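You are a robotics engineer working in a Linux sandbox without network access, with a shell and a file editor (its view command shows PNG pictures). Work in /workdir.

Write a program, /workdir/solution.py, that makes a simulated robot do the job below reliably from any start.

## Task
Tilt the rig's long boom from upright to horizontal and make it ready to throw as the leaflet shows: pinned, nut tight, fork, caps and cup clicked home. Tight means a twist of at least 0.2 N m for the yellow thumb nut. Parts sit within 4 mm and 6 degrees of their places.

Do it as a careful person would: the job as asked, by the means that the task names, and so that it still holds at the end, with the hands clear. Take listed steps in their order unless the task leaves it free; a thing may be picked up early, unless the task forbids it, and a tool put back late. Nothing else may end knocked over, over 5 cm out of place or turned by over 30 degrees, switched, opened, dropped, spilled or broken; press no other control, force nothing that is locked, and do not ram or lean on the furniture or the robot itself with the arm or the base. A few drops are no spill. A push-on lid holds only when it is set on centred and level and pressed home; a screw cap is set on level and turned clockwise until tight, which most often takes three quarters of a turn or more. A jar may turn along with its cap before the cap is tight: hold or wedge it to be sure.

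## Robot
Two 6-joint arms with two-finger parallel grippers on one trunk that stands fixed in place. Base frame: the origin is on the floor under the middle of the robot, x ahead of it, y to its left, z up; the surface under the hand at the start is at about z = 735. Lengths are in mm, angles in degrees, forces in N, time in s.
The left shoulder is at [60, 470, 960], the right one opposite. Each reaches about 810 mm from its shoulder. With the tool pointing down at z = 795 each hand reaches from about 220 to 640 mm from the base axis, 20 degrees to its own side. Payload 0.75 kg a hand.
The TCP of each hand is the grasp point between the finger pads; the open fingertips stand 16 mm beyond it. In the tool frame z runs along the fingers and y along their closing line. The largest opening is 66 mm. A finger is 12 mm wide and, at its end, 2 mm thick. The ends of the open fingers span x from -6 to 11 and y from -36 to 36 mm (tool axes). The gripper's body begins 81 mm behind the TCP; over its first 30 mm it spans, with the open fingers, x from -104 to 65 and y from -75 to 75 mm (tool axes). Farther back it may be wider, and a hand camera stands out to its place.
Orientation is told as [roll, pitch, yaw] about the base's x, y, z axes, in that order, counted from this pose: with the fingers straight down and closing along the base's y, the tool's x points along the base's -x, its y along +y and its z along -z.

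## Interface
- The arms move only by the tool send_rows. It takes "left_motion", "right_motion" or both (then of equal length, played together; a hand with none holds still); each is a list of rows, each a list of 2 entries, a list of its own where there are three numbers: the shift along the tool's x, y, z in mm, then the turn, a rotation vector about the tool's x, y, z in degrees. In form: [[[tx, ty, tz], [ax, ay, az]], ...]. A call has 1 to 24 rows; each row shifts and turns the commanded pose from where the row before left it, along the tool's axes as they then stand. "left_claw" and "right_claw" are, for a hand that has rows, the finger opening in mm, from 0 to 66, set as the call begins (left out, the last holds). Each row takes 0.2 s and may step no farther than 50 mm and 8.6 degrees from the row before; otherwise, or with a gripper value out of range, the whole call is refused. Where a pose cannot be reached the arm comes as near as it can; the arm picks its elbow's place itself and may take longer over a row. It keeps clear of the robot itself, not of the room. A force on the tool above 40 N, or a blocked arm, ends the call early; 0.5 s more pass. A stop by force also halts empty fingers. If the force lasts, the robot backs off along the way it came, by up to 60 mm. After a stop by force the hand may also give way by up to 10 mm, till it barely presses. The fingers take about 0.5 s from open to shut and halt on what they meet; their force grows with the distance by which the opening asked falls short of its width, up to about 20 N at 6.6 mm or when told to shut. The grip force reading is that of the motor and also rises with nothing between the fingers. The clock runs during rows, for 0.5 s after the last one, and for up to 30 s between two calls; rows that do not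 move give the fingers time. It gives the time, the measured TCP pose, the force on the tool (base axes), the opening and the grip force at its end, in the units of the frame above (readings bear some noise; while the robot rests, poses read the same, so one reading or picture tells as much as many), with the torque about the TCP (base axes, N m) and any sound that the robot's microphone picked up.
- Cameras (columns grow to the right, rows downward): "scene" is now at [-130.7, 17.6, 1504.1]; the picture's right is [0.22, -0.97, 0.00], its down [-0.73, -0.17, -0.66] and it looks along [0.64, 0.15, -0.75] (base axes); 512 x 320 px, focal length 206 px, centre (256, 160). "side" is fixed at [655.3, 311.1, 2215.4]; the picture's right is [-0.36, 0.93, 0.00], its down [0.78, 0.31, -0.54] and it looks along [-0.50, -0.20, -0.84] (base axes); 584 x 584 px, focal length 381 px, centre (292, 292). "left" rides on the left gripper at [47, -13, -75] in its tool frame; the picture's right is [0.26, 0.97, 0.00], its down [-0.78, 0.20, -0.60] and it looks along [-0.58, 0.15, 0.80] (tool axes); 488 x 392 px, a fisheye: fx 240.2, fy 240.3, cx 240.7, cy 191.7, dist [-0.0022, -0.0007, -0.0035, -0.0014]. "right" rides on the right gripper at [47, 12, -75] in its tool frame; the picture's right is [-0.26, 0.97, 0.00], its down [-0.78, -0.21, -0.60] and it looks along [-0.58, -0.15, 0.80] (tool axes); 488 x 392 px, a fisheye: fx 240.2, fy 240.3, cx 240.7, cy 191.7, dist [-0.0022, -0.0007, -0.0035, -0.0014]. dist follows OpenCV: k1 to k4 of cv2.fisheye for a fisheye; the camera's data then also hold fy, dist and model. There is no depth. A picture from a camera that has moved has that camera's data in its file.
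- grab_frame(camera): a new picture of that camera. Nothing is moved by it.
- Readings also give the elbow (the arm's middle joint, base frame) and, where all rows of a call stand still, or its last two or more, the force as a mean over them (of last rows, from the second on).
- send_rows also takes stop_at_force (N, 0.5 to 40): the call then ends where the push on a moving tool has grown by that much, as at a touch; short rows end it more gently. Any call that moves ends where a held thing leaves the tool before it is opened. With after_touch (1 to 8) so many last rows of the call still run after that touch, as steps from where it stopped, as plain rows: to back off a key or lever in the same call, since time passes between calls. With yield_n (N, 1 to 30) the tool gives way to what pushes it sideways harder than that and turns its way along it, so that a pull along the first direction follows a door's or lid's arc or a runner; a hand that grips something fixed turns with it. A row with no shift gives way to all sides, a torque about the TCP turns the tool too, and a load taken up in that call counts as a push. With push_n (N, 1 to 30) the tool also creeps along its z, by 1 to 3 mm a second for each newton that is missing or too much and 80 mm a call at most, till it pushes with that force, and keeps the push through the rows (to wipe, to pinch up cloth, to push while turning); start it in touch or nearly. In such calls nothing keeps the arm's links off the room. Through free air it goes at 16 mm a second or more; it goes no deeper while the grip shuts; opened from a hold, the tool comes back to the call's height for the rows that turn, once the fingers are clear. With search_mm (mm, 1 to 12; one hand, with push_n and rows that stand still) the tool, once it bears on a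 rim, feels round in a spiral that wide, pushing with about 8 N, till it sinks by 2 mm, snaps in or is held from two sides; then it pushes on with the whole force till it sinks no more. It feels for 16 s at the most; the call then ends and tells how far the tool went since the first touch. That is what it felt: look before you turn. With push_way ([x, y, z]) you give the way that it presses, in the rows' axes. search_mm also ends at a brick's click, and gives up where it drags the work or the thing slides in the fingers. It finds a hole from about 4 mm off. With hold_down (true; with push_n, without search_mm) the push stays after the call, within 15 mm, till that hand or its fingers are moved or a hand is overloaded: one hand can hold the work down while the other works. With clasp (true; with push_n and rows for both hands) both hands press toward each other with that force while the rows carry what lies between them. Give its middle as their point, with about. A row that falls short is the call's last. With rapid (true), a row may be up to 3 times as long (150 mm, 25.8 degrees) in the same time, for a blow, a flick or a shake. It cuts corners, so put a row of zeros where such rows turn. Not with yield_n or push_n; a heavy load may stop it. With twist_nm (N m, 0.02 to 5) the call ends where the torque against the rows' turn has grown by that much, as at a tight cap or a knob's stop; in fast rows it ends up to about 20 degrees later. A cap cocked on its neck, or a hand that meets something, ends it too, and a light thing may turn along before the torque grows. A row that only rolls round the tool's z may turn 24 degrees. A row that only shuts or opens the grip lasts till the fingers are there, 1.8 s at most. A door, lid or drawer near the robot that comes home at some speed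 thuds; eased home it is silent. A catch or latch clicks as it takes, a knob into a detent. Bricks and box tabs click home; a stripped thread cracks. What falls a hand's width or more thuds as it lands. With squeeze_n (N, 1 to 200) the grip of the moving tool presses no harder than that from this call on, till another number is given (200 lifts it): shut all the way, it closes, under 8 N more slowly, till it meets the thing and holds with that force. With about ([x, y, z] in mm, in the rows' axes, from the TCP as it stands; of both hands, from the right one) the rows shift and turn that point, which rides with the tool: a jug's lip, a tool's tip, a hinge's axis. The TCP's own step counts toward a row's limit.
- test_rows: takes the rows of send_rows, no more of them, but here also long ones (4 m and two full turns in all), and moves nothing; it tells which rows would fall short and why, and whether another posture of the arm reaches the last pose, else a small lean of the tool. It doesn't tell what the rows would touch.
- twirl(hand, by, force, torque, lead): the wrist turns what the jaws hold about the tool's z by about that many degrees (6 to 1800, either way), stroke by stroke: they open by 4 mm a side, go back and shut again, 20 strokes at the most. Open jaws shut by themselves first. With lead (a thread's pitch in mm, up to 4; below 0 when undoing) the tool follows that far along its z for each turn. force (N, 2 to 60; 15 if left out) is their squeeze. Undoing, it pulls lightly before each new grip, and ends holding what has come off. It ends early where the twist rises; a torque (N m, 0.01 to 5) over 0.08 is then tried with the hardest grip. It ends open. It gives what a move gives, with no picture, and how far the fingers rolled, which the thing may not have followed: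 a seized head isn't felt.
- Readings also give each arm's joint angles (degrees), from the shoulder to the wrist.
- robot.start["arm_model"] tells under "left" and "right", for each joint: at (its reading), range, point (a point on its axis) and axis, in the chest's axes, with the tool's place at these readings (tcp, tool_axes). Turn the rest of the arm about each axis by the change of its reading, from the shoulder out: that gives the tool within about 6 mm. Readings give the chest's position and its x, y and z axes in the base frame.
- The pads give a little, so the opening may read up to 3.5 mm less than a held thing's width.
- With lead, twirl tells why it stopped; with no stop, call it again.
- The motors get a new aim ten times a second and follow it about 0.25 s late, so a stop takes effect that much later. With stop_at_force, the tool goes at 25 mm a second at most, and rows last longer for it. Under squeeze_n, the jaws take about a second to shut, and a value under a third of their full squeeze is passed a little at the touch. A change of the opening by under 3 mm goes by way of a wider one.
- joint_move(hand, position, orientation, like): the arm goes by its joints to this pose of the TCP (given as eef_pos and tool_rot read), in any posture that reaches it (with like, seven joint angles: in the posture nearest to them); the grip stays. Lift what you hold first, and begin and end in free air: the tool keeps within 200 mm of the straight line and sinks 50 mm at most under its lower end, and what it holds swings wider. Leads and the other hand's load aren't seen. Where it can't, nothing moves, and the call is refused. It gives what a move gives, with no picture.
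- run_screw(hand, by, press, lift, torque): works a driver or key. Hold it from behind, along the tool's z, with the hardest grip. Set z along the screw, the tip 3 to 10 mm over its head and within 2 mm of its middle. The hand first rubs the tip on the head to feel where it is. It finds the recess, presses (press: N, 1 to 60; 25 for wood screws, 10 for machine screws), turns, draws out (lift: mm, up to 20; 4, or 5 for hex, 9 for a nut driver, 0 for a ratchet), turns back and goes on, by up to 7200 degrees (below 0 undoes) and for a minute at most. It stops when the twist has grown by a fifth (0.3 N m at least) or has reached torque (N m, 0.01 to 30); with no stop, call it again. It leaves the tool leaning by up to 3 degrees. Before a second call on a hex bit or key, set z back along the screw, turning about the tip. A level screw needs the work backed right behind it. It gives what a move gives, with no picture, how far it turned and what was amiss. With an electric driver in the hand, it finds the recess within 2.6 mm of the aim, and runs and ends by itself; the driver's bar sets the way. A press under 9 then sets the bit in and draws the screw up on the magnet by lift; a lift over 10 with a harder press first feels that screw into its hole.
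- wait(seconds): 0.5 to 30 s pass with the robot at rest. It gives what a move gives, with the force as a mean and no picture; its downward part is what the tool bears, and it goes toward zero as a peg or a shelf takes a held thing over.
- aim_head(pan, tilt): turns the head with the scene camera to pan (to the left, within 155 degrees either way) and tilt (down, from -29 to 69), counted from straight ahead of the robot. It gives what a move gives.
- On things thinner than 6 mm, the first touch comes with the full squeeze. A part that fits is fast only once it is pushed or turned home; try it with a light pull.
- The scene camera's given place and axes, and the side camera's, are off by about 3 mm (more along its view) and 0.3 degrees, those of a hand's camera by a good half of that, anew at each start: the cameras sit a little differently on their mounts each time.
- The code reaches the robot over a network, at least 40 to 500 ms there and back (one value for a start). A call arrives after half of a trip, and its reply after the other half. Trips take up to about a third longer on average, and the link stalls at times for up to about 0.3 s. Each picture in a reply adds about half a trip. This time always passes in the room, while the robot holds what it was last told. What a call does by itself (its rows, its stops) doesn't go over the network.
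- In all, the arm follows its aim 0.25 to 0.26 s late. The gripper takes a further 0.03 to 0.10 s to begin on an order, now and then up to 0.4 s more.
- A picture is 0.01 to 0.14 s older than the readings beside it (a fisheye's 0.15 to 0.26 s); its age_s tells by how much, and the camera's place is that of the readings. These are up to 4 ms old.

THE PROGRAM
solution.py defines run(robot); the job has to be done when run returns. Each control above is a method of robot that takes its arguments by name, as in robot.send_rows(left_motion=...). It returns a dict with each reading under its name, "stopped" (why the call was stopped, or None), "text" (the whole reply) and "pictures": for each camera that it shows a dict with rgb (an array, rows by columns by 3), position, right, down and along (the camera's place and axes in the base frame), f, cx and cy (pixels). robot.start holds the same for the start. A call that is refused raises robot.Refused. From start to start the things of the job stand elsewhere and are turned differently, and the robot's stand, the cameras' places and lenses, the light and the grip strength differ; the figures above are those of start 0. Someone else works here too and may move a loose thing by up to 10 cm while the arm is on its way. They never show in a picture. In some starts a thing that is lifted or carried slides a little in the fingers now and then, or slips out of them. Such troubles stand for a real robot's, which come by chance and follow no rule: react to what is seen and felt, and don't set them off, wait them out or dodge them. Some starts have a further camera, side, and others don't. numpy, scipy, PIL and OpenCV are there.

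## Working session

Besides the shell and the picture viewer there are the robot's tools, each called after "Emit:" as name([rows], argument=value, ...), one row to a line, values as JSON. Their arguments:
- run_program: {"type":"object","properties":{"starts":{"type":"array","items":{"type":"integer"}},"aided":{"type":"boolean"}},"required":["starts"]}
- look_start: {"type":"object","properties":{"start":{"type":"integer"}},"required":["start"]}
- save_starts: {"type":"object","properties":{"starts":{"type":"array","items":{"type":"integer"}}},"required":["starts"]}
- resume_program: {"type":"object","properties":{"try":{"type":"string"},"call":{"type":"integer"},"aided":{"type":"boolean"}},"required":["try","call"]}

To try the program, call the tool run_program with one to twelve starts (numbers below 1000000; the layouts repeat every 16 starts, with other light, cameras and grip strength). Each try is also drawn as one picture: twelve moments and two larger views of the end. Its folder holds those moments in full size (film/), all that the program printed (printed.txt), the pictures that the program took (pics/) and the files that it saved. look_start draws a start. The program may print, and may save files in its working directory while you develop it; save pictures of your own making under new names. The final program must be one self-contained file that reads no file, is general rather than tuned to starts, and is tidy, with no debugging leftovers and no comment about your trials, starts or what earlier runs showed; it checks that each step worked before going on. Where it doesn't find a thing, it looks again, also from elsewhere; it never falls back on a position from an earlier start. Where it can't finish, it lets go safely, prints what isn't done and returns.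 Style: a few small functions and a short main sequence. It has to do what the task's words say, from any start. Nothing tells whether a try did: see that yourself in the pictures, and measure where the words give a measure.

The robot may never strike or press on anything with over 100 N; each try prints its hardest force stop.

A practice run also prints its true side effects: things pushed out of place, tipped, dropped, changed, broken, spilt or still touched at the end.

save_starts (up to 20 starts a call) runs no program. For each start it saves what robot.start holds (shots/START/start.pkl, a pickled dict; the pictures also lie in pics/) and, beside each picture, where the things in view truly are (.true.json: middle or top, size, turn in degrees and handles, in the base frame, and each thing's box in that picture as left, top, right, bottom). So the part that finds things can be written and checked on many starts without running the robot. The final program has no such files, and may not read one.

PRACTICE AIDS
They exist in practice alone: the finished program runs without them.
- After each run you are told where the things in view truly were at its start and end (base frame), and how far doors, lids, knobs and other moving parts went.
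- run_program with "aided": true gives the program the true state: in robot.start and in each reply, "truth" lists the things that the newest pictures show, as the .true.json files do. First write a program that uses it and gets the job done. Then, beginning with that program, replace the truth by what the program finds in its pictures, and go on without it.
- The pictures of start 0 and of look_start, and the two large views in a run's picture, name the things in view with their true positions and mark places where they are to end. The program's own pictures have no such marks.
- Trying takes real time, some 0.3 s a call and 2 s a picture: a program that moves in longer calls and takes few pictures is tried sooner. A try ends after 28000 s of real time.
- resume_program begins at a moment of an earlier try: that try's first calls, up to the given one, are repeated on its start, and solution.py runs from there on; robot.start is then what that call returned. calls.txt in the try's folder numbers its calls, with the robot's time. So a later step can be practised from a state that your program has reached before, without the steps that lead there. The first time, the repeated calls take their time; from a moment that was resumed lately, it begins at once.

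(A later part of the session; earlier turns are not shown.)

```bash
cd /workdir/w/src; cat b_models.py e_world.py g_plan.py
```

```text
from a_geom import *


# ---------------------------------------------------------------- the kit and the hands
# The rig's frame lies on the table under the pivot, and the boom's at the pivot; the long arm points along -y.
# A colour is (log red / green, log blue / green) in a picture balanced on the table's wood.

WOOD, BLACK, GREY, WHITE = (0.18, -0.29), (0.06, -0.1), (0.04, -0.07), (0.04, -0.11)
SAME = np.eye(4)
PAD = 4.2  # the middle of the finger pads, along the tool's x


def rig_shape():
    s = Shape().box((-41.8, 41.8), (-184.9, 75), (0, 8), 0.5, corner=2)
    s.holes([(x, 50 - 10 * k, 8) for x in (-34, 34) for k in range(22)], Z, 2.35)
    for x, y in itertools.product((-30, 30), (65, -175)):
        s.circle(np.array([x, y, 9.5]), Z, 3.65, 0.5)
    s.box((-16.3, 16.3), (-112.3, -87.7), (7, 22), 1)
    for g in (-1, 1):
        s.line((g * 8.3, -104.3, 22), (g * 8.3, -95.7, 22), Z, -g * X, mark=1)
        s.line((-7.3, -100 + g * 5.3, 22), (7.3, -100 + g * 5.3, 22), Z, -g * Y, mark=1)
    for g in (-1, 1):
        s.box((g * 13.9, g * 22.1), (-6.2, 6.2), (7, 114), 0.8, corner=5)
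        s.box((g * 13, g * 22), (-55, 55), (8, 21), drawn=False)
        for h in (-1, 1):
            foot, top = np.array([0, h * 40, 13.1]), np.array([0, h * 6, 71.5])
            s.box((g * 22, g * 30.1), (-4.9, 4.9), (-5, 72.6), 0.8, moved(between(Z, top - foot), foot), corner=5)
    return s.rod((-13, 0, 100), (13, 0, 100), 10, drawn=False)


def boom_shape():
    s = Shape().box((-8, 8), (-192.8, 82), (-5.9, 5.9), 0.8, corner=3)
    for g in (-1, 1):
        s.holes([(g * 8, 10 * k - 0.4, 0) for k in range(-18, 8)], g * X, 2.4)
    for y in (-148, -184):
        s.rod((0, y, 5.9), (0, y, 24.3), 2.75, (None, 0.5))
    return s.rod((0, 65, 5.9), (0, 65, 9), 12).rod((0, 65, 9), (0, 65, 57.2), 3.75, (None, 0.3))


def holder_shape():
    s = Shape().box((-29, 29), (-72, 69), (0, 8), 0.5).box((-16, 16), (-53, -29), (8, 23), 0.8)
    return s.rod((0, 32, 8), (0, 32, 12), 17, (None, 0.3)).holes([(0, 32, 12)], Z, 14)


def leaflet_shape():
    s = Shape().hull([(x, y, z) for x, z in ((0, 0), (132, 267), (193, 0)) for y in (-210, 210)])
    foot, top, front = np.array([0, 210, 1]), np.array([66, 210, 133]), unit((-2, 0, 1))
    for g in (-1, 1):
        s.line(foot * [1, g, 1], top * [1, g, 1], front, unit(g * Y - 3 * front))
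    return s.line(foot * [1, -1, 1], foot, front, unit(-Z - 3 * front))


def fork_shape():
    s = Shape((-0.38, -0.16)).box((-7.7, 7.7), (-4.8, 4.8), (0, 11.5), 0.5).box((-9, 9), (-9.05, 9.05), (10.6, 83.9), 0.8)
    for g in (-1, 1):
        s.holes([(g * 9, 0, 19.7 + 10 * k) for k in range(5)], g * X, 2.35)
    for g in (-1, 1):
        s.box((g * 9.1, g * 16.4), (-9.05, 9.05), (69.8, 111), 1.2)
        s.holes([(g * 16.4, 0, 100.4)], g * X, 3.1).holes([(g * 9.1, 0, 100.4)], -g * X, 3.1)
    return s


def pin_shape():
    s = Shape((0.76, -0.2)).box((-10, 10), (-9, 9), (-9, 9), 3)
    return s.rod((10, 0, 0), (47.3, 0, 0), 2.85, (None, None)).ball((47.3, 0, 0), 2.85)


def extension_shape():
    s = Shape(WHITE).box((-8.8, 8.8), (-148, 9.3), (0, 10.1), 0.6, corner=4)
    for z, normal in ((10.1, Z), (0, -Z)):
        s.holes([(0, 0, z), (0, -36, z)], normal, 3.25).holes([(0, -51.2 - 10 * k, z) for k in range(8)], normal, 2.55)
    return s.rod((0, -138.5, 10.1), (0, -138.5, 18), 2.9, (None, 0.5))


def round_shape(colour, radius, height, bevel, bore=None):
    s = Shape(colour).rod((0, 0, 0), (0, 0, height), radius, bevel)
    return s.holes([(0, 0, height)], Z, bore) if bore else s


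def finger_edges(opening):
    """The fingers' sharp edges in the tool's frame."""
    s = Shape().hull(np.vstack([np.eye(3), -np.ones(3)]) - 300 * Z)
    far, near, tip = np.array([-1.2, -0.1, 16.4]), np.array([8.2, 3.2, 16.4]), np.array([10, 0, 16.4])
    lines = [(far, (-27.4, 7.2, -56), 0.03, 0.85, (-0.1, -1, 0.1), (-1, 0, 0.35)),
             (near, (18.8, 25.6, -36), 0.03, 0.8, (1, 0, 0.16), (0, 1, 0.4)), (far, tip, 0.1, 0.9, -Y, Z)]
    for g, (a, b, begin, end, one, other) in itertools.product((-1, 1), lines):
        mirror = np.array([1, g, 1])
        s.line(*((a + (b - a) * t + Y * opening / 2) * mirror for t in (begin, end)), unit(one) * mirror, unit(other) * mirror)
    return s


def add_fingers(s, opening):
    blade = [(x, y, 16) for x in (-1, 10) for y in (0, 2.5)] + [(19, 5, -36), (19, 25.6, -36)]
    blade += [(x, y, -56) for x in (-27.4, 19) for y in (7.2, 25.6)]
    root = [(x, y, z) for x, z in ((18, -36), (25, -43), (28, -50), (27, -58), (22, -81), (-26, -81), (-27, -56)) for y in (6.5, 25.6)]
    for g, corners in itertools.product((-1, 1), (blade, root)):
        s.hull((corners + Y * opening / 2) * [1, g, 1])
    return s


@functools.lru_cache(None)
def finger_shape(opening):
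    """What the hand hides from its own camera."""
    return add_fingers(Shape(), opening).box((-60, -30), (-300, 300), (-111, -54), drawn=False)


@functools.lru_cache(None)
def hand_shape(sign, opening):
    s = add_fingers(Shape(), opening)
    for box in (((-24, 26), (-75, 75), (-111, -78)), ((-105, -20), (-25, 25), (-136, -98)),
                ((20, 66), (0, 26 * sign), (-100, -70)), ((-32, 32), (-32, 32), (-225, -111))):
        s.box(*box, drawn=False)
    return s


class Thing:
    """Something on the table. A part also has ways to rest, turns that leave it alike, and places to grip it.

    A grip is a point, the closing line, the width there and a cost. The nose is the point that enters its seat first.
    """

    def __init__(self, name, shape, rests=(SAME,), twins=(SAME,), grips=(), mass=0.02, nose=(0, 0, 0)):
        self.name, self.shape, self.mass, self.nose = name, shape, mass, np.array(nose, float)
        self.twins, self.grips, self.round = np.array(twins), grips, len(twins) > 4
        self.rests = [moved(T, -Z * carry(T, shape.points)[:, 2].min()) for T in rests]
        self.pose, self.fixed, self.merit, self.last = None, shape.colour is None, 0.0, None

    def middle(self):
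        return carry(self.pose, self.shape.middle)

    def lose(self):
        """Keep only where it was last."""
        if self.pose is not None:
            self.last, self.pose, self.fixed, self.merit = self.middle(), None, False, 0.0

    def holds(self):
        """Every way to hold it: the tool's poses in its frame, the widths and the costs. The nut goes on the wrist's axis."""
        found = []
        for (point, line, width, cost), a, (depth, shallow) in itertools.product(
                self.grips, range(0, 360, 15), ((11, 0), (7, 0.1), (4.5, 0.3), (3, 0.9))):
            T = pose(point) @ between(Y, line) @ turn(Y * a) @ shift(-0.5 if self.name == "nut" else -PAD, 0, depth - 16)
            if min(apart(hand_shape(sign, round(width) + 4), self.shape, inv(T), 2) for sign in (-1, 1)) > 0.5:
                found.append((T, width, cost + shallow))
        return [np.array(column) for column in zip(*found)]


def boom():
    return Thing("boom", boom_shape(), grips=[((0, -y, 0), g * line, width, (170 - y) / 200) for y in (60, 130, 166) for g in (-1, 1)
                                              for line, width in ((X, 16), (Z, 11.8))])


def kit():
    """The loose parts, in the leaflet's order."""
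    spun = [turn(Z * a) for a in range(0, 360, 15)]
    side, over = turn(X * 90), turn(X * 180)
    fork = Thing("fork", fork_shape(), (SAME, side, turn(Y * 82.8)), (SAME, turn(Z * 180)), [
        ((0, 0, 77), Y, 18, 0), ((0, 0, 55), Y, 18, 0), ((0, 0, 52), X, 18, 0), ((0, 0, 80), X, 33, 0.1), ((0, 0, 101), X, 33, 0.5)], 0.04)
    pin = Thing("pin", pin_shape(), (SAME, turn(Y * -90)), [turn(X * a) for a in range(0, 360, 90)], [((-1, 0, 0), Y, 18, 0)], nose=(50, 0, 0))
    extension = Thing("extension", extension_shape(), (SAME, turn(Y * 90), turn(Y * -90), turn(X * -3.1) @ turn(Y * 180)), nose=(0, -18, 0),
                      grips=[((0, y, z), g * X, 17.6, cost) for y, cost in ((-18, 0.8), (-45, 0), (-70, 0.3), (-100, 1.5))
                             for z in (6, 8) for g in (-1, 1)])
    cap = round_shape(BLACK, 7.4, 14, (0.3, 1.7))
    caps = [Thing("cap", cap, (SAME, side), spun, [((0, 0, 8), Y, 15, 0)]) for _ in range(2)]
    cup = round_shape((0.46, 0.16), 23, 24, (0.5, 0.5), 20).holes([(0, 0, 9.8)], Z, 3.35)
    cup = Thing("cup", cup, (SAME, over, side), spun, [((0, 0, 14), Y, 46, 0)])
    disc = round_shape(GREY, 25, 11.9, (0.7, 0.7), 4.75)
    discs = [Thing("disc", disc, (SAME,), spun, [((0, 0, 7), Y, 50, 0)], 0.15) for _ in range(3)]
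    nut = Thing("nut", round_shape((0.2, -0.95), 12.8, 15, (0.8, 0.8), 4.4), (SAME, side), spun, [((0, 0, 9), Y, 25, 0)])
    ball = Thing("ball", Shape((0.6, -0.74)).ball((0, 0, 0), 26), (SAME,), spun, [((0, 0, 0), Y, 52, 0)])
    return [fork, pin, extension, *caps, cup, *discs, nut, ball]
from d_arm import *


# ---------------------------------------------------------------- what stands on the table

CLEAR = 0.15  # the merit of a clear sighting
TOPS = {"fork": (111, 23), "cap": (14, 0), "cup": (9.8, 0)}  # the parts that click: the height and opening to press them at
SPECK = Shape().box((-2, 2), (-2, 2), (-2, 2), drawn=False)


class World:
    """The rig, its surroundings and the parts, as far as they have been found."""

    def __init__(self, arms):
        self.rig, self.boom = Thing("rig", rig_shape()), boom()
        self.holder, self.leaflet = Thing("holder", holder_shape()), Thing("leaflet", leaflet_shape())
        self.stand = Thing("stand", Shape().box((120, 185), (-700, 700), (760, 835), drawn=False))
        self.stand.pose = SAME
        self.parts = kit()
        self.things = self.parts + [self.boom, self.rig, self.holder, self.leaflet, self.stand] + [arm.body for arm in arms]
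        self.arms, self.rng = arms, np.random.default_rng(0)
        self.tilt, self.play, self.zone, self.range = 55.0, 0.3, None, 590.0

    def set_boom(self, tilt):
        for part in self.parts[2:]:
            if part.fixed:
                part.pose = self.boom_at(tilt) @ inv(self.boom.pose) @ part.pose
        self.tilt, self.boom.pose = tilt, self.boom_at(tilt)

    def boom_at(self, tilt):
        return self.rig.pose @ shift(z=100) @ turn(X * -tilt)

    def seat(self, part):
        """A part's pose on the rig, the way it goes in, and how far it goes from first touch to home."""
        fork, _, extension, _, _, cup = self.parts[:6]
        k = sum(other.fixed for other in self.parts if other.name == part.name and other is not part)
        host, place, length = {
            "fork": (self.rig, (0, -100, 11), 11), "pin": (fork, (-26.4, 0, 100.4), 40), "extension": (self.boom, (0, -148, 5.9), 18.4),
            "cap": (self.boom, (0, -148 - 36 * k, 16), 8.3), "cup": (extension, (0, -138.5, 10.1), 7.9), "ball": (cup, (0, 0, 40.6), 10),
            "disc": (self.boom, (0, 65, 9 + 11.9 * k), 48.2 - 11.9 * k), "nut": (self.boom, (0, 65, 44.7), 12.5)}[part.name]
        return host.pose @ pose(place), host.pose[:3, :3] @ (X if part.name == "pin" else -Z), length

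    def foreseen(self, part):
        """The world as it will be when this part's turn comes."""
        later, earlier = copy.copy(self), self.parts[:self.parts.index(part)]
        later.things = [copy.copy(thing) if thing is self.boom or thing in earlier else thing for thing in self.things]
        *later.parts, later.boom = later.things[:len(self.parts) + 1]
        later.set_boom(0)
        for other in later.parts[:len(earlier)]:
            if not other.fixed:
                other.pose, other.fixed = later.seat(other)[0], True
        return later

    def known(self, but=()):
        held = [arm.held for arm in self.arms]
        return [thing for thing in self.things if thing.pose is not None and thing not in but and thing not in held]

    def sure(self, but=()):
        return [thing for thing in self.known(but) if thing.fixed or thing.merit > 0.02]

    def taken(self, part, T):
        """Whether another part of its kind is at this pose already."""
        return any(other.name == part.name and np.linalg.norm(other.middle() - carry(T, part.shape.middle)) < part.shape.size
                   for other in self.known([part]))

    def loose(self):
        return [part for part in self.parts if not part.fixed and all(part is not arm.held for arm in self.arms)]

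    def unsnapped(self):
        """How many of the parts on the rig that click home have not been heard to, or have been heard to pop out."""
        return sum(part.fixed and part.name in TOPS for part in self.parts) - sum(arm.snaps for arm in self.arms)

    def ceiling(self):
        """How high the table counts: as high as the fork while that has not been seen clearly."""
        return TABLE + max([0] + [100 for part in self.loose() if part.name == "fork" and part.merit < CLEAR])

    def blockers(self, camera, point, size, but=()):
        """The things that may hide what lies within size of a point, with their poses in the camera's frame."""
        eye, back = camera[:3, 3], inv(camera)
        sight = np.linspace(eye, point, 30)
        spare = size + np.linalg.norm(point - eye) / 58
        return [(thing.shape, back @ thing.pose, -0.3) for thing in self.sure(but)
                if thing.shape.gap(carry(inv(thing.pose), sight)).min() < spare]

    def gap(self, shape, T, but=(), enough=25.0, table=True):
        """How far a shape at pose T is from the table and the things on it."""
        least, middle = min(enough, (shape.points @ T[2, :3]).min() + T[2, 3] - TABLE if table else enough), carry(T, shape.middle)
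        for thing in self.known(but):
            if np.linalg.norm(thing.middle() - middle) < shape.size + thing.shape.size + least:
                least = min(least, apart(shape, thing.shape, inv(T) @ thing.pose, max(least, 0)))
        return least

    def room(self, arm, a, opening, but=(), enough=25.0, table=True):
        """How far the arm at this posture, with what it holds, is from everything else."""
        T, joints, hand = arm.tool(a), chain(arm.shoulder, a)[1], hand_shape(arm.sign, round(opening))
        least = self.gap(hand, T, but, enough, False)
        if table:
            least = min(least, (hand.points @ T[2, :3]).min() + T[2, 3] - self.ceiling())
        if arm.held and arm.held not in but:
            least = self.gap(arm.held.shape, T @ arm.in_hand, but, least, table)
        fore = np.linspace(joints[2], joints[3], 10)
        tall = [thing.shape.gap(carry(inv(thing.pose), fore)).min() - 38 for thing in self.known(but) if thing.shape.size > 100]
        return min([least] + tall)

    def ground(self, point):
        """The height of what bears a thing at this place."""
        on = [thing.shape.gap(carry(inv(thing.pose), [[*point[:2], TABLE + 4]]))[0] < 0
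              for thing in (self.rig, self.holder) if thing.pose is not None]
        return TABLE + 8 * any(on)

    def in_zone(self, points, margin=0.0):
        """Which points lie over the working part of the table."""
        return (points[..., :2] @ self.zone[:, :2].T + self.zone[:, 2]).max(axis=-1) < -margin


def clear(world, arm, path, opening, margin, grace):
    """Whether the arm keeps this margin along a path; for some stations near its ends, what the ends leave."""
    ends = [min(margin, world.room(arm, a, opening) - 2) for a in (path[0], path[-1])]
    stations = []
    for a, b in zip(path, path[1:]):
        stations += list(np.linspace(a, b, int(np.abs(b - a) @ [9, 9, 7, 3, 4, 2] / 16) + 2)[1:])
    for k in np.random.default_rng(0).permutation(len(stations)):
        need = min(margin, ends[0] + 2 * max(k - grace, 0), ends[1] + 2 * max(len(stations) - 1 - k - grace, 0))
        if world.room(arm, stations[k], opening, enough=need + 1) < need:
            return False
    return True


def route(world, arm, goal, opening):
    """Postures that lead to the goal through free air."""
    rng, start = np.random.default_rng(1), arm.a
    raised = [[a] + [arm.angles(moved(T, d)) for d in (Z * 50, Z * 110, Z * 180, (-70, 0, 50), (-110, 0, 130), -50 * T[:3, 2])]
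              for a, T in ((start, arm.tool()), (goal, arm.tool(goal)))]
    paths = [[start, a, b, goal] for a in raised[0] for b in raised[1]]
    for _ in range(150):
        a, b = (ends[rng.integers(7)] for ends in raised)
        paths.append([start, a, a + (b - a) * rng.random(6) + rng.normal(size=6) * [12, 14, 14, 15, 15, 15] - [0, 15, 0, 0, 0, 0], b, goal])
    paths = [np.array(path) for path in paths if np.all(np.isfinite(strain(np.array([a for a in path if a is not start]))))]
    paths.sort(key=lambda path: np.sum(np.linalg.norm(np.diff(path, axis=0) * [2, 2, 2, 1, 1, 0.7], axis=1)))
    for (margin, grace), path in itertools.product(((24, 0), (24, 7), (12, 7), (5, 12)), paths):
        path = path[np.r_[True, np.abs(np.diff(path, axis=0)).max(axis=1) > 0]]
        if len(path) > 1 and clear(world, arm, path, opening, margin, grace):
            return path[1:]
    raise Trouble(f"no free way for the {arm.side} arm")
from f_see import *


# ---------------------------------------------------------------- choosing how to hold a part

class Site:
    """The postures in which an arm can hold a part at a pose, by hold and twin, and what each costs.

    The part leaves or comes by the shift out; the open hand goes along its fingers. The camera should show the marks.
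    """

    def __init__(self, world, arm, part, T, out=Z * 30, spare=20, marks=None):
        self.world, self.arm, self.part, self.pose, self.out, self.marks = world, arm, part, T, out, marks
        self.openings = np.minimum(part.holds[1] + spare, 66)
        self.tools = T @ part.twins @ part.holds[0][:, None]
        self.postures = arm.angles(self.tools)
        self.costs = np.where(T[2, 3] - self.extent(-Z) > TABLE + 1.2, strain(self.postures), np.inf)
        self.checked = np.zeros(self.costs.shape, bool)

    def extent(self, way):
        """How far the hand stands out this way from the part."""
        corners = hand_shape(self.arm.sign, round(self.openings.max())).points
        return (way @ self.tools[..., :3, :3] @ corners[ConvexHull(corners).vertices].T).max(axis=-1) + (self.tools - self.pose)[..., :3, 3] @ way

    def confirm(self, hold):
        """Whether the cheapest posture for this hold has been checked for room already; if not, it is now."""
        k = hold, self.costs[hold].argmin()
        if self.checked[k]:
            return True
        T, cost = self.tools[k], 0.0
        for tool, wanted in ((T, 7), (moved(T, self.out), 7), (T @ shift(z=-20), 7), (T @ shift(z=-45), 12)):
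            a = self.arm.angles(tool)
            room = self.world.room(self.arm, a, self.openings[hold], [self.part], 13, table=False) if np.isfinite(strain(a)) else -1
            cost = max(cost, (max(wanted - room, 0) / 4) ** 2 + 0.3 * strain(a)) if room > 0.8 else np.inf
            if cost == np.inf:
                break
        if self.marks is not None and cost < np.inf:
            cost += max(1.5 - 5 * outlook(self.world, self.arm, self.arm.angles(moved(T, self.out)), self.marks).mean(), 0)
        self.costs[k] += cost
        self.checked[k] = True
        return False

    def tool(self, hold):
        return self.tools[hold, self.costs[hold].argmin()]


def common_hold(part, sites, worst=12.0, extra=0.0):
    """The cheapest hold that serves at all these sites, and its cost."""
    while True:
        costs = part.holds[2] + extra + sum(site.costs.min(axis=1) for site in sites)
        hold = costs.argmin()
        if costs[hold] > worst:
            return None, np.inf
        if all(site.confirm(hold) for site in sites):
            return hold, costs[hold]


def seat_sites(world, part):
    """A part's seat for either arm. The cup's hand has to leave room for the other, which steadies the extension."""
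    (seat, way, length), marks = world.seat(part), carry(world.rig.pose, world.rig.shape.points[::25])
    sites, inward = [Site(world, arm, part, seat, -way * (length + 24), 10, marks) for arm in world.arms], world.rig.pose[:3, 1]
    if part.name == "cup":
        sites = [min(sites, key=lambda site: site.arm.shoulder @ inward)]
        sites[0].costs += np.maximum(sites[0].extent(inward) - 45, 0) / 15
    return sites


def leanings(part):
    """The cost of each hold at the seat: the camera should see the pin's shaft and look down at the rest, and the wrist turns the nut."""
    tools = part.holds[0]
    sight = unit(part.nose - (tools @ (47, 0, -75, 1))[:, :3])
    if part.name == "pin":
        return 20 * np.maximum(sight[:, 0] - 0.86, 0) + np.maximum(0.7 - sight[:, 0], 0)
    return (1 - sight[:, 2] ** 2) * (0.6 if part.name in ("fork", "ball") else 2) + (1 + tools[:, 2, 2]) * {"nut": 200, "disc": 3}.get(part.name, 1)


def direct(part, T, seats, worst=12.0):
    """The best way to take a part from pose T to one of its seat's sites: the cost, the hold and the two sites."""
    plans = []
    for seat in seats:
        start = Site(seat.world, seat.arm, part, T)
        hold, cost = common_hold(part, (start, seat), worst, leanings(part))
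        plans.append((cost, hold, start, seat))
        worst = min(worst, cost)
    return min(plans, key=lambda plan: plan[0])


def bare_spots(world, part):
    """Poses on bare table, in front of the rig and clear of everything, at which a part might be set down."""
    points = table_grid(15).reshape(-1, 3)
    local = carry(inv(world.rig.pose), points)
    points = points[world.in_zone(points, 55) & (local[:, 0] < -80) & (local[:, 1] > -450) & (np.abs(points[:, 1]) < 330)]
    for point in world.rng.permutation(np.vstack([points, points])):
        rest = part.rests[0 if world.rng.random() < 0.7 else world.rng.integers(len(part.rests))]
        T = turn(Z * world.rng.uniform(0, 360)) @ rest
        T = moved(T, point - carry(T, part.shape.middle) * [1, 1, 0])
        if world.in_zone(carry(T, part.shape.points), 25).all() and world.gap(part.shape, T, [part], 35, table=False) >= 30:
            yield T


def relay(world, part, seats):
    """The best way to set a part down where a hand can take it on to its seat: the cost in all, the hold and the two sites."""
    starts, best = [Site(world, arm, part, part.pose) for arm in world.arms], (np.inf, None, None, None)
    for T in itertools.islice(bare_spots(world, part), 40):
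        for start in starts:
            goal = Site(world, start.arm, part, T, spare=12)
            hold, cost = common_hold(part, (start, goal), min(best[0], 12))
            if hold is not None:
                cost += min(direct(part, T, seats, min(best[0] - cost, 12))[0], 20) + (T[2, 2] < 0.9)
                best = min(best, (cost, hold, start, goal), key=lambda plan: plan[0])
    return best
```

```bash
cd /workdir/w/src; cat h_work.py
```

```text
from g_plan import *


# ---------------------------------------------------------------- handling a part

PADS = shift(PAD, 0, 11)
SLIDES = ((5, 0, 0), (-5, 0, 0), (0, 5, 0), (0, -5, 0), (0, 0, 10), (0, 0, -10))


def nearest(poses, T):
    """That of the poses which is turned least from T."""
    return poses[np.einsum("nij,ij->n", poses[:, :3, :3], T[:3, :3]).argmax()]


def around(world, T):
    """The loose parts near a pose."""
    return [part for part in world.loose() if part.pose is not None and np.linalg.norm(part.middle() - T[:3, 3]) < part.shape.size + 90]


def reach_for(world, arm, part, hold, tool, spare=20):
    """Bring the open fingers round a part, looking on the way."""
    opening = min(part.holds[1][hold] + spare, 66)
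    go(world, arm, arm.angles(tool @ shift(z=-50)), opening)
    for back in (22, 8):
        if part not in look(world, arm, around(world, tool), part) and not part.fixed:
            part.lose()
            raise Trouble(f"the {part.name} is not where it was")
        before, tool = tool, nearest(part.pose @ part.twins @ part.holds[0][hold], tool)
        if np.linalg.norm(untwist(inv(before) @ tool) / [8, 8, 8, 15, 15, 15]) > 1:
            raise Trouble(f"the {part.name} has moved")
        path = arm.line(tool @ shift(z=-back))
        if world.room(arm, arm.angles(tool), opening, [part], table=False) < -0.5:
            raise Trouble(f"there is no room round the {part.name}")
        arm.move(path)
    arm.glide(tool, PADS[:3, 3], tool[:3, 2], [(0, 1.2, 3)])


def grip(arm, part, width):
    """Shut the fingers on a part."""
    arm.send([arm.command] * 5, claw=0)
    if not width - 5 < arm.opening < width + 3:
        let_go(arm, width + 12 - arm.opening)
        raise Trouble(f"the {part.name} is not between the fingers")


def let_go(arm, spare=12):
    """Open the fingers and draw them back."""
    arm.load = 0.0
    arm.bear(0 * Z)
    if arm.held:
        arm.held.pose, arm.held = arm.tool() @ arm.in_hand, None
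    arm.send([arm.command] * 4, claw=np.clip(arm.opening + spare, 0, 66))
    arm.withdraw(-45 * arm.tool()[:3, 2])


def square(part, in_hand, hold):
    """The part's pose in the hand once the pads have centred it and lie flat on it."""
    twin = nearest(np.linalg.inv(part.twins @ part.holds[0][hold]), in_hand)
    x = untwist(inv(PADS) @ in_hand @ inv(twin) @ PADS)
    return PADS @ twist(x * [1, 0, 1, 0, 1, 0]) @ inv(PADS) @ twin


def feel(arm):
    """Find in the last picture how the held part sits between the fingers, where it may have slid."""
    view, back, shape = copy.copy(arm.view), inv(arm.lens()), arm.held.shape
    view.fingers = view.fingers[:1]
    view.__dict__.pop("free", None)

    def fitted(start, spreads, reaches):
        place = lambda x: PADS @ twist(x) @ inv(PADS) @ start
        T = place(fit([(view, shape, lambda x: back @ place(x), lambda x: [])], spreads, reaches=reaches)[0])
        covered = view.outline(shape, view.pose @ back @ T) & view.free
        return judge(view, shape, view.pose @ back @ T, [])[2], np.sum(view.tint(shape.colour)[covered] - 0.5), T

    firm = fitted(arm.gripped, (1.2, 0.5, 1.2, 1.5, 2, 1.5), (8, 5, 3, 2))
    starts = [arm.in_hand] + [PADS @ twist([x, 0, z, 0, a, 0]) @ inv(PADS) @ arm.gripped for x, z, a in SLIDES]
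    slid = [fitted(start, (4, 0.5, 4, 1.5, 8, 1.5), (10, 6, 3, 2)) for start in starts]
    likelier = [one for one in slid if one[0] > 1.25 * firm[0] + 3 and one[1] > firm[1]]
    arm.in_hand = max(likelier, key=lambda one: one[0] + one[1] / 30, default=firm)[2]
    arm.aimed()
    return firm, slid


def refit(world, arm, part, T, spreads):
    """The pose near T that a part on the rig has in the last picture, how well that bears it out, and the edges it explains."""
    view, back = arm.view, inv(arm.view.pose)
    blockers = world.blockers(view.pose, carry(T, part.shape.middle), part.shape.size, [part])
    x = fit([(view, part.shape, lambda x: back @ T @ twist(x), lambda x: blockers)], spreads, reaches=(8, 5, 3, 2))[0]
    return (T @ twist(x), *judge(view, part.shape, T @ twist(x), blockers))


def pick(world, arm, part, hold, tool):
    reach_for(world, arm, part, hold, tool)
    grip(arm, part, part.holds[1][hold])
    arm.in_hand = arm.gripped = square(part, inv(arm.tool()) @ part.pose, hold)
    arm.held, arm.hold, arm.load = part, hold, part.mass
    arm.move(arm.line(moved(arm.tool(), Z * 30)))


def aim(arm, T, tool):
    """The pose of the tool, near this one, that gives the held part the pose T."""
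    return nearest(T @ arm.held.twins @ inv(arm.in_hand), tool)


def set_down(world, arm, T, tool):
    """Lay the held part on the table at this pose."""
    part = arm.held
    go(world, arm, arm.angles(moved(aim(arm, T, tool), Z * 30)))
    look(world, arm, around(world, T))
    feel(arm)
    tool = aim(arm, T, tool)
    arm.move(arm.line(moved(tool, Z * 22)))
    arm.move(arm.line(moved(tool, Z * 8)))
    arm.glide(tool, PADS[:3, 3], -Z, [(-2, 3, 3)])
    let_go(arm)
    part.pose = T
    if part not in look(world, arm, [part], part):
        part.lose()


def put_aside(world, arm):
    """Set the held part down on the nearest handy spot."""
    part, plans = arm.held, []
    for T in itertools.islice(bare_spots(world, part), 40):
        site = Site(world, arm, part, T, spare=12)
        plans.append((common_hold(part, [site], extra=np.where(np.arange(len(site.costs)) == arm.hold, 0, np.inf))[1], site))
    cost, site = min(plans, key=lambda plan: plan[0], default=(np.inf, None))
    if cost == np.inf:
        raise Trouble(f"there is no place for the {part.name}")
    set_down(world, arm, site.pose, site.tool(arm.hold))


def pass_on(world, part, plan):
    _, hold, start, goal = plan
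    pick(world, start.arm, part, hold, start.tool(hold))
    set_down(world, start.arm, goal.pose, goal.tool(hold))


def find(world, part):
    survey(world, [part], part.last)
    if part.pose is not None:
        survey(world, [part], merit=0.45, looks=2)
    if part.pose is None:
        raise Trouble(f"the {part.name} is not to be seen")


def fetch(world, part):
    """Take a part in a hold that serves at its seat, by way of the table where need be. Returns the arm and the tool's pose there."""
    for moves in range(4):
        find(world, part)
        seats = seat_sites(world, part)
        cost, hold, start, goal = direct(part, part.pose, seats)
        plan = relay(world, part, seats) if cost > 2.5 + moves else (np.inf,)
        if hold is not None and cost < plan[0] + 1:
            pick(world, start.arm, part, hold, start.tool(hold))
            return start.arm, goal.tool(hold)
        if plan[0] < np.inf:
            pass_on(world, part, plan)
        else:
            make_room(world, part)
    raise Trouble(f"there is no way to hold the {part.name}")


def make_room(world, part):
    """Move the nearest loose part away from this one."""
    for other in sorted(around(world, part.pose), key=lambda other: np.linalg.norm(other.middle() - part.middle()) - other.shape.size):
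        plan = (np.inf,) if other is part else relay(world, other, seat_sites(world.foreseen(other), other))
        if plan[0] < np.inf:
            return pass_on(world, other, plan)
    raise Trouble(f"the {part.name} is out of reach")


# ---------------------------------------------------------------- fitting a part to the rig

def line_up(world, arm, tool):
    """Hold the part just before its seat, true to the way in and with the joints set going that way. Returns the tool's pose at home."""
    part = arm.held
    for tried in range(4):
        look(world, arm)
        feel(arm)
        if part.name == "cup":
            host = world.parts[2]
            host.pose = refit(world, arm, host, host.pose, (0.6, 0.5, 0.1, 0.1, 0.1, 0.5))[0]
        seat, way, length = world.seat(part)
        tool = aim(arm, seat, tool)
        miss = arm.miss(tool, carry(arm.in_hand, part.nose))
        if tried and np.linalg.norm(untwist(inv(arm.tool()) @ tool)[3:]) < 1.3 + 0.3 * tried and np.linalg.norm(np.cross(miss, way)) < 2 + tried:
            break
        arm.move(arm.line(moved(tool, -way * (length + 22))))
        arm.move(arm.line(moved(tool, -way * (length + 10))))
    return tool


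def enter(arm, tool, way, length):
    """Lead the part's nose into its seat, and on till it is nearly home. Returns by how much it misses that."""
    nose = carry(arm.in_hand, arm.held.nose)
    if arm.glide(tool, nose, way, [(length + 1.5, 0.45, 3), (length - 3.5, 0.6, 1.5)]):
        miss = arm.miss(tool, nose)
        arm.glide(moved(tool, way * (miss @ way) - miss), nose, way, [(1.5, 3, 4)], 10 if arm.held.name == "extension" else 7)
    return arm.miss(tool, nose)


def insert(world, arm, tool):
    """Bring the held part into its seat. Where it meets the rim, feel for the hole; failing that, draw back and look again."""
    (_, way, length), snaps = world.seat(arm.held), arm.snaps
    for _ in range(4):
        tool = line_up(world, arm, tool)
        miss = enter(arm, tool, way, length)
        if miss @ way > 4.5 and arm.snaps <= snaps:
            arm.seek(way, 3)
            miss = arm.miss(tool, carry(arm.in_hand, arm.held.nose))
        if arm.snaps > snaps or (miss @ way < (14 if arm.held.name == "nut" else 4.5) and np.linalg.norm(np.cross(miss, way)) < 5):
            return
        arm.withdraw(-way * (length + 16 - miss @ way))
        arm.anchor()
    raise Trouble(f"the {arm.held.name} does not go in")


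def press(world, arm, most):
    """Push down harder and harder till all that should click has clicked, or something yields."""
    start = arm.tool()
    for force in range(4, most + 1, 2):
        if world.unsnapped() > 0 and np.linalg.norm(arm.miss(start, PADS[:3, 3])) < 6:
            arm.bear(-Z * force)


@contextlib.contextmanager
def holding(world, part, arms):
    """For a while, one of these arms has a part on the rig between its fingers."""
    sites = [Site(world, arm, part, part.pose, 0 * Z, 12) for arm in arms]
    hold, _, site = min(((*common_hold(part, [site], extra=leanings(part)), site) for site in sites), key=lambda plan: plan[1])
    if hold is None:
        raise Trouble(f"the {part.name} on the rig is out of reach")
    reach_for(world, site.arm, part, hold, site.tool(hold), 12)
    grip(site.arm, part, part.holds[1][hold])
    try:
        yield site.arm
    finally:
        let_go(site.arm)


@contextlib.contextmanager
def staying(arm):
    """For a while, this arm stays where it is, and the other keeps clear of it."""
    arm.body.pose = arm.tool()
    try:
        yield
    finally:
        arm.body.pose = None


@contextlib.contextmanager
def steadied(world, arm):
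    """For a while, the other arm bears on the inner cap, which a push at the extension's far end would prise off."""
    cap, helper = min(world.parts[3:5], key=lambda cap: np.linalg.norm(cap.middle() - world.rig.pose[:3, 3])), world.arms[arm.sign < 0]
    arm.body.pose = arm.tool()
    try:
        with holding(world, cap, [helper]):
            arm.body.pose = None
            for force in (6, 12, 18):
                helper.bear(-Z * force)
            with staying(helper):
                yield
    finally:
        with staying(arm):
            park(world, helper)


def tighten(arm):
    """Turn the held nut down its thread till it is tight."""
    for _ in range(4):
        arm.call("twirl", hand=arm.side, by=1080, force=20, torque=0.3, lead=1.25)
        arm.command, arm.adrift = arm.a, True
        print(arm.reply["text"], arm.reply["stopped"])
        if arm.reply["stopped"]:
            return


def click_home(world, latest):
    """See to it that every part on the rig that should click has clicked."""
    for part in [latest] + world.parts:
        if world.unsnapped() > 0 and part.fixed and part.name in ("fork", "cap"):
            with holding(world, part, world.arms) as arm:
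                press(world, arm, 20)


def check(world, arm, part):
    """Look whether a part sits at its seat."""
    look(world, arm)
    _, quality, shown, _ = refit(world, arm, part, part.pose, (0.7, 0.7, 1, 2, 1, 1))
    if quality < 0.4 and shown > 0.3:
        arm.snaps -= part.name in TOPS and world.unsnapped() <= 0
        part.lose()
        raise Trouble(f"the {part.name} is not on the rig")
    if part.name == "cap" and world.unsnapped() <= 0:
        extension = world.parts[2]
        extension.pose = refit(world, arm, extension, extension.pose, (0.7, 0.8, 0.1, 0.1, 0.1, 1.2))[0]


def mount(world, part):
    if not part.fixed:
        arm, tool = fetch(world, part)
        seat, way, length = world.seat(part)
        go(world, arm, arm.angles(moved(aim(arm, seat, tool), -way * (length + 20))))
        with steadied(world, arm) if part.name == "cup" else contextlib.nullcontext():
            if part.name == "ball":
                arm.glide(line_up(world, arm, tool), carry(arm.in_hand, part.nose), way, [(2.5, 1, 2)], 4)
            else:
                insert(world, arm, tool)
            if part.name == "nut":
                tighten(arm)
            seat, part.fixed = world.seat(part)[0], True
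            press(world, arm, 14 if part.name in TOPS else 0)
            let_go(arm)
            part.pose = seat
        check(world, arm, part)
    click_home(world, part)


def lower_boom(world):
    boom, plans = world.boom, []
    for arm in world.arms:
        sites = [Site(world, arm, boom, world.boom_at(tilt), 0 * Z) for tilt in np.linspace(world.tilt, 0, 4)]
        plans.append((*common_hold(boom, sites, 30), arm))
    hold, _, arm = min(plans, key=lambda plan: plan[1])
    if hold is None:
        raise Trouble("the boom is out of reach")
    reach_for(world, arm, boom, hold, boom.pose @ boom.holds[0][hold])
    grip(arm, boom, boom.holds[1][hold])
    held = inv(boom.pose) @ arm.tool()
    for tilts in np.split(np.linspace(world.tilt, 0, 21)[1:], 4):
        arm.follow([arm.angles(world.boom_at(tilt) @ held) for tilt in tilts], 10)
    arm.follow([arm.angles(world.boom_at(0) @ held)], 4, -3 * Z, rest=2)
    let_go(arm, 18)
    world.set_boom(0)
    world.play = 3.0
    look(world, arm)
    world.play = 0.3


def bring_forward(world, part):
    """Move a part to the front if the lowered boom would put it out of reach."""
    find(world, part)
    later = world.foreseen(part)
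    seats = seat_sites(later, part)
    cost = direct(part, part.pose, seats)[0]
    if cost > 3:
        now = relay(world, part, seats)
        if now[0] + 1 < min(cost - 1, relay(later, part, seats)[0]):
            pass_on(world, part, now)


def recover(world):
    """After a mishap, empty the hands."""
    for arm in world.arms:
        if arm.held and "left the tool" not in arm.reply["text"]:
            put_aside(world, arm)
        elif arm.held:
            part = arm.held
            let_go(arm)
            part.lose()


def attempt(step, world, *things):
    """Do a step; after a mishap, begin it again. Returns whether it was done."""
    for _ in range(3):
        try:
            recover(world)
            step(world, *things)
            return True
        except Trouble as trouble:
            print(f"Beginning again: {trouble}.")
    return False
```

```bash
cd /workdir/w/src; cat f_see.py
```

```text
from e_world import *


# ---------------------------------------------------------------- finding things in pictures

def table_grid(step):
    x, y = np.mgrid[170:800:step, -750:750:step]
    return np.dstack([x, y, np.full(x.shape, TABLE)])


def find_fixtures(world, view):
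    """Find the table's top, the rig, the leaflet and the wooden holder in a picture from the head."""
    grid = table_grid(5)
    wood = sample(view.odd(), view.pixels(grid)) < 0.5
    _, patches, sizes, _ = cv2.connectedComponentsWithStats(cv2.erode(wood.astype(np.uint8), np.ones((3, 3), np.uint8)))
    if len(sizes) < 2 or sizes[1:, 4].max() < 4000:
        return False
    world.zone = ConvexHull(grid[patches == 1 + sizes[1:, 4].argmax()][:, :2]).equations
    spots = table_grid(10).reshape(-1, 3)
    spots = spots[world.in_zone(spots, 40) & (np.abs(spots[:, 1]) < 450) & (spots[:, 0] < 700)]
    share, rig = sweep(view, [(world.rig.shape, SAME), (world.boom.shape, shift(z=100) @ turn(X * -world.tilt))], spots, range(-90, 91, 6))
    if share < 0.6:
        return False
    world.rig.pose, heading = rig, untwist(rig)[5]
    world.set_boom(world.tilt)
    spots = table_grid(7).reshape(-1, 3)
    spots, local = spots[world.in_zone(spots)], carry(inv(rig), spots[world.in_zone(spots)])
    plain = copy.copy(view)
    plain.smooth = np.dstack([view.odd() * 150 + 50] * 3)
    for thing, picture, where, least in ((world.leaflet, plain, (local[:, 0] > 40) & (np.abs(local[:, 1]) < 400), 0.5),
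                                         (world.holder, view, (local[:, 0] < 100) & (np.abs(local[:, 1] + 400) < 170), 0.45)):
        share, T = sweep(picture, [(thing.shape, SAME)], spots[where], heading + np.arange(-40, 41, 4))
        thing.pose = T if share > least else None
    return True


def cover(view, image, body, places):
    """The mean of the image over a body's points, for each place: a point and a turn about the upright."""
    points = body @ np.swapaxes(spin(2, places[:, 3]), 1, 2) + places[:, None, :3]
    return sample(image, view.pixels(points)).mean(axis=1)


def guesses(world, view, part, seed):
    """Poses in which the part covers the seed, and as much of its colour as it can."""
    rng, found, pixel = np.random.default_rng(0), [], view.pixels(seed)
    image = cv2.GaussianBlur(np.where(view.free, view.tint(part.shape.colour), np.float32(0.5)), (0, 0), 0.8)
    grounds = {world.ground(seed + d) for d in (0, 20 * X, -20 * X, -50 * X, 20 * Y, -20 * Y)}
    for rest, ground in itertools.product(part.rests, grounds):
        body, spins = carry(rest, part.shape.inner), part.round and abs(rest[2, 2]) > 0.9
        yaws = np.zeros(1) if spins else np.arange(0, 360, min(20, 500 / part.shape.size))
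        places = view.on_level(pixel, ground + body[:, 2:]) - body @ np.swapaxes(spin(2, yaws), 1, 2)
        places = np.c_[places.reshape(-1, 3), np.repeat(yaws, len(body))]
        for k in peaks(cover(view, image, body, places), places / [40, 40, 1, 60], 1 if spins else 3):
            place = places[k]
            for spread in (4, 2, 1):
                tried = place + rng.normal(size=(60, 4)) * spread * [1, 1, 0, 0 if spins else 50 / part.shape.size]
                scores = cover(view, image, body, tried)
                place = tried[np.argsort(-scores)[:5]].mean(axis=0)
            T = pose(place[:3]) @ turn(Z * place[3]) @ rest
            if world.ground(carry(T, part.shape.middle)) == ground:
                found.append((scores.max(), T))
    best = max([score for score, _ in found], default=0)
    return [T for score, T in found if score > max(0.75 * best, 0.42)]


def sharpness(view, point):
    """Pixels to the millimetre."""
    return view.focal[0] / np.linalg.norm(point - view.pose[:3, 3])


def judge(view, shape, T, blockers):
    """How well the picture bears out a shape at this pose in colour and edges, how much of it shows, and the edges it explains."""
    local, scale, tint = inv(view.pose) @ T, sharpness(view, carry(T, shape.middle)), view.tint(shape.colour)
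    trace, inner = Trace(view, shape, local, blockers, 2), carry(local, shape.inner)
    rim, inner = trace.weight * (trace.kind == 1), inner[view.open_to(inner, blockers)]
    if rim.sum() < 1 or len(inner) < 5:
        return 0.0, 0.0, 0.0
    spill = rim @ sample(tint, [trace.pixels + trace.normal * np.clip(4 * scale, 2, 7)])[0] / rim.sum()
    colour = sample(tint, [view.project(inner)]).mean() - 0.8 * spill
    colour, share = np.clip(colour / 0.8, 0, 1), trace.share(local)
    return colour * share / 0.75, trace.shown, colour * (share - 0.3) * trace.weight.sum()


def refine(world, view, part, T):
    """The judgement of the pose near this one that best fits the picture's edges, and that pose."""
    middle, back = carry(T, part.shape.middle), inv(view.pose)
    blockers = world.blockers(view.pose, middle, part.shape.size, [part])
    reach = round(np.clip(4 * sharpness(view, middle), 2, 8))
    x = fit([(view, part.shape, lambda x: back @ on_table(T, x), lambda x: blockers)], (4, 4, 8), reaches=(reach, 2))[0]
    return (*judge(view, part.shape, on_table(T, x), blockers), on_table(T, x))


def best_merit(view, point):
    return np.interp(sharpness(view, point), (0, 0.3, 1.2), (0, 0.1, 1))


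def sighting(world, view, part, starts):
    """The merit of the best fit from these poses, which is 0 if the picture bears out none, and its pose."""
    fits = [refine(world, view, part, T) for T in starts]
    fits = [(explained * (1 if T[2, 2] > 0.9 else 0.87), quality, shown, T) for quality, shown, explained, T in fits if quality > 0.4 and shown > 0.35
            and world.gap(part.shape, moved(T, 2 * Z), [other for other in world.loose() if other is part or other.merit < CLEAR], 0) > -4]
    _, quality, shown, T = max(fits, key=lambda one: one[0], default=(0, 0, 0, SAME))
    return min(quality, 1) ** 2 * shown * best_merit(view, T[:3, 3]), T


def seeds(world, view, part):
    """Places on the table where a patch of a part's colour and breadth stands out, the clearest first."""
    grid, blur = table_grid(2) + 7 * Z, 0.17 * min(np.sort(part.shape.high - part.shape.low)[1], 40)
    top = sample(np.pad(view.tint(part.shape.colour) * view.free, 1), view.pixels(grid) + 1)
    patch = cv2.GaussianBlur(top, (0, 0), blur / 1.4) - 0.8 * cv2.GaussianBlur(top, (0, 0), blur * 2.5)
    tops = (patch > 0.15) & (patch == cv2.dilate(patch, np.ones((7, 7), np.uint8)))
    found, back = grid[tops][np.argsort(-patch[tops])], inv(view.pose)
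    found = found[world.in_zone(found, -10) & (np.linalg.norm(found - world.rig.pose[:3, 3], axis=1) < world.range)]
    return found[view.open_to(carry(back, found + 3 * unit(view.pose[:3, 3] - found)),
                              [(thing.shape, back @ thing.pose, 1) for thing in world.sure([part])])]


def track(world, view, part, afresh):
    """Whether a part shows where it was. Its pose is bettered, or forgotten if it is plainly gone."""
    middle = part.middle()
    shown = Trace(view, part.shape, inv(view.pose) @ part.pose, world.blockers(view.pose, middle, part.shape.size, [part]), 0).shown
    if shown < 0.35 or (best_merit(view, middle) * shown < 0.6 * part.merit and not afresh):
        return False
    merit, T = sighting(world, view, part, [part.pose])
    if afresh or merit == 0 or part.merit < 0.5 * best_merit(view, middle) * shown:
        merit, T = sighting(world, view, part, [part.pose] + guesses(world, view, part, middle))
    if merit > 0.7 * part.merit or (merit > CLEAR and (afresh or np.linalg.norm(T[:3, 3] - part.pose[:3, 3]) > 6)):
        part.pose, part.merit = T, merit
    elif merit == 0 and shown > 0.65 and sharpness(view, middle) > 0.6:
        part.lose()
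    return merit > 0


def notice(world, view, parts, afresh=None):
    """Bring the places of these loose parts up to date, and look for those that are missing. Returns those that show."""
    shown = [part for part in parts if part.pose is not None and track(world, view, part, part is afresh)]
    for part in sorted(parts, key=lambda part: (part.shape.colour in (BLACK, WHITE, GREY), -part.shape.size, part.merit)):
        if part in shown or part.merit >= CLEAR:
            continue
        tried = []
        for seed in seeds(world, view, part):
            if len(tried) < 4 and all(np.linalg.norm(seed - other) > 0.6 * part.shape.size for other in tried):
                tried.append(seed)
                merit, T = sighting(world, view, part, guesses(world, view, part, seed))
                if merit > part.merit and not world.taken(part, T):
                    part.pose, part.merit = T, merit
                    shown.append(part)
                if part.merit > 0.5 * best_merit(view, seed):
                    break
    return shown


def locate(world, arm):
    """Correct the arm's errors, and the boom's tilt, by what its camera shows of the rig."""
    view, guess = arm.view, arm.view.pose
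    places = {world.rig: lambda x: world.rig.pose, world.boom: lambda x: world.boom_at(world.tilt + x[6])}

    def terms(camera):
        def term(thing):
            near = world.sure([thing, world.leaflet, world.stand])
            return view, thing.shape, lambda x: inv(camera(x)) @ places[thing](x), lambda x: [
                (other.shape, inv(camera(x)) @ other.pose, 1.0) for other in near]
        return [term(thing) for thing in places]

    def search(spread):
        far = np.linalg.norm(world.rig.middle() - guess[:3, 3])
        limit = 2 * np.sqrt(np.trace(spread[3:, 3:]) + np.trace(spread[:3, :3]) / (far * RAD) ** 2)
        local = [inv(guess) @ thing.pose for thing in places]
        traces = [Trace(view, thing.shape, T, reach=0) for thing, T in zip(places, local)]
        if sum(trace.weight.sum() for trace in traces) < 40:
            return []
        turns = swings(view, traces, local, min(limit, 8), 4 if limit > 4 else 1) if limit > 2 else []
        return [(np.r_[0, 0, 0, swing, 0], (8, 5, 3, 2)) for swing in turns] + [(np.zeros(7), (6, 3, 2))]

    amount, (change,) = arm.learn(lambda error: arm.tool(error=error) @ arm.lens(error), terms, search, [world.play])
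    world.set_boom(world.tilt + change)
    arm.sightings += amount > 150
    arm.aimed()
    return amount


def look(world, arm, parts=(), afresh=None):
    """Take a picture with the hand's camera and learn from it. Returns those of the loose parts that show."""
    view = arm.photo()
    locate(world, arm)
    return notice(world, view, parts, afresh)


def outlook(world, arm, a, points):
    """How sharply the camera would show each point from this posture."""
    view = copy.copy(arm.view)
    view.pose = arm.tool(a) @ arm.lens()
    back, rays = inv(view.pose), view.pose[:3, 3] - points
    far = np.linalg.norm(rays, axis=1)
    seen = view.open_to(carry(back, points + 6 * unit(rays)), [(thing.shape, back @ thing.pose, 0) for thing in world.known() if thing.fixed])
    return seen * view.focal[0] / far * np.clip(rays[:, 2] / far / 0.6, 0.2, 1)


def vantage(world, arm, points, weights, distance):
    """A posture, well clear of everything, from which the camera shows the most of these points, and its worth."""
    rng, n = world.rng, 500
    targets = points[rng.choice(len(points), n, p=weights / weights.sum())]
    heading = np.arctan2(*(targets - arm.shoulder)[:, 1::-1].T) / RAD + rng.normal(size=n) * 35
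    R = spin(2, heading) @ spin(1, -rng.uniform(-15, 45, n)) @ DOWN @ spin(2, rng.normal(size=n) * 35)
    sight = unit(np.c_[rng.uniform(-0.45, 0.45, n), rng.uniform(-0.65, -0.1, n), np.ones(n)]) * distance * rng.uniform(0.8, 1.6, (n, 1))
    T = np.tile(np.eye(4), (n, 1, 1))
    T[:, :3, :3], T[:, :3, 3] = R, targets - np.einsum("nij,nj->ni", R, carry(arm.lens(), sight))
    postures = arm.angles(T)
    postures = postures[(strain(postures) < 2) & (T[:, 2, 3] > world.ceiling() + 50)][:130]
    marks = carry(world.rig.pose, world.rig.shape.points[::25])
    worths = []
    for a in postures:
        sharp = np.minimum(outlook(world, arm, a, np.vstack([points, marks])) * distance / arm.view.focal[0], 1)
        worth = sharp[:len(points)] ** 2 @ weights / weights.sum() * (0.6 + 0.4 * min(2 * sharp[len(points):].mean(), 1))
        worths.append(worth * np.exp(-0.1 * strain(a) - np.linalg.norm(a - arm.a) / 700))
    for k in np.argsort(worths)[::-1]:
        if world.room(arm, postures[k], 66, enough=40) >= 35:
            return postures[k], worths[k]
    return None, 0.0


def go(world, arm, goal, claw=None):
    """Take the arm through free air to a posture, after the other arm has made way."""
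    for other in world.arms:
        if other is not arm and other.body.pose is None:
            park(world, other)
    travel(world, arm, goal, claw)


def travel(world, arm, goal, claw=None):
    path = route(world, arm, goal, max(arm.opening, claw or 0))
    arm.move(path, 25 if arm.held else 36, claw=claw)
    if arm.adrift:
        arm.anchor()


def park(world, arm):
    if np.abs(arm.a - arm.home).max() > 6:
        travel(world, arm, arm.home)


def survey(world, parts, near=None, merit=CLEAR, looks=12):
    """Look round the table, first near this place, till these parts have shown clearly."""
    if all(part.merit >= merit for part in parts):
        return
    points = table_grid(30).reshape(-1, 3) + 12 * Z
    points = points[world.in_zone(points, 5) & (np.linalg.norm(points - world.rig.pose[:3, 3], axis=1) < world.range)]
    points = points[[world.gap(SPECK, pose(point), world.loose(), 0) >= 0 for point in points]]
    unseen = np.exp(-np.linalg.norm(points - (world.rig.middle() if near is None else near), axis=1) / (400 if near is None else 100))
    for _ in range(looks):
        missing = [part for part in parts if part.merit < merit]
        if not missing:
            return
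        hints = np.array([part.middle() for part in missing if part.pose is not None]).reshape(-1, 3)
        weights = np.r_[unseen / unseen.sum() * (len(missing) - len(hints) + 0.1), np.ones(len(hints))]
        choices = [(*vantage(world, arm, np.vstack([points, hints]), weights, 230), arm) for arm in world.arms if not arm.held]
        goal, worth, arm = max(choices, key=lambda one: one[1] * (1 if np.abs(one[2].a - one[2].home).max() < 6 else 1.3))
        if worth > 0:
            go(world, arm, goal, 66)
            look(world, arm, world.loose())
            unseen *= 1 - 0.9 * np.minimum(outlook(world, arm, arm.a, points) / 0.8, 1) ** 2


def begin(robot):
    """Clear the head's view, find the rig and the parts, and let each arm learn its errors."""
    world = World([Arm(robot, side) for side in ("left", "right")])
    for arm in world.arms:
        arm.learn_mount()
        arm.anchor()
        T = arm.tool()
        arm.follow([arm.angles(pose((240, T[1, 3] - 60 * arm.sign, max(T[2, 3], 1010)), T[:3, :3])), arm.home])
    for pan, tilt in ((0, 52), (12, 46), (-12, 58)):
        robot.aim_head(pan=pan, tilt=tilt)
        view = View(robot.grab_frame(camera="scene")["pictures"]["scene"])
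        if find_fixtures(world, view):
            break
    else:
        raise Trouble("the rig is not to be seen")
    notice(world, view, world.parts)
    marks = carry(world.rig.pose, world.rig.shape.points[::12])
    for arm in world.arms:
        for _ in range(5):
            goal, worth = vantage(world, arm, marks, np.ones(len(marks)), 230)
            if worth > 0:
                go(world, arm, goal, 66)
                look(world, arm, world.loose())
            if arm.sightings >= 2:
                break
    survey(world, world.parts)
    return world
```

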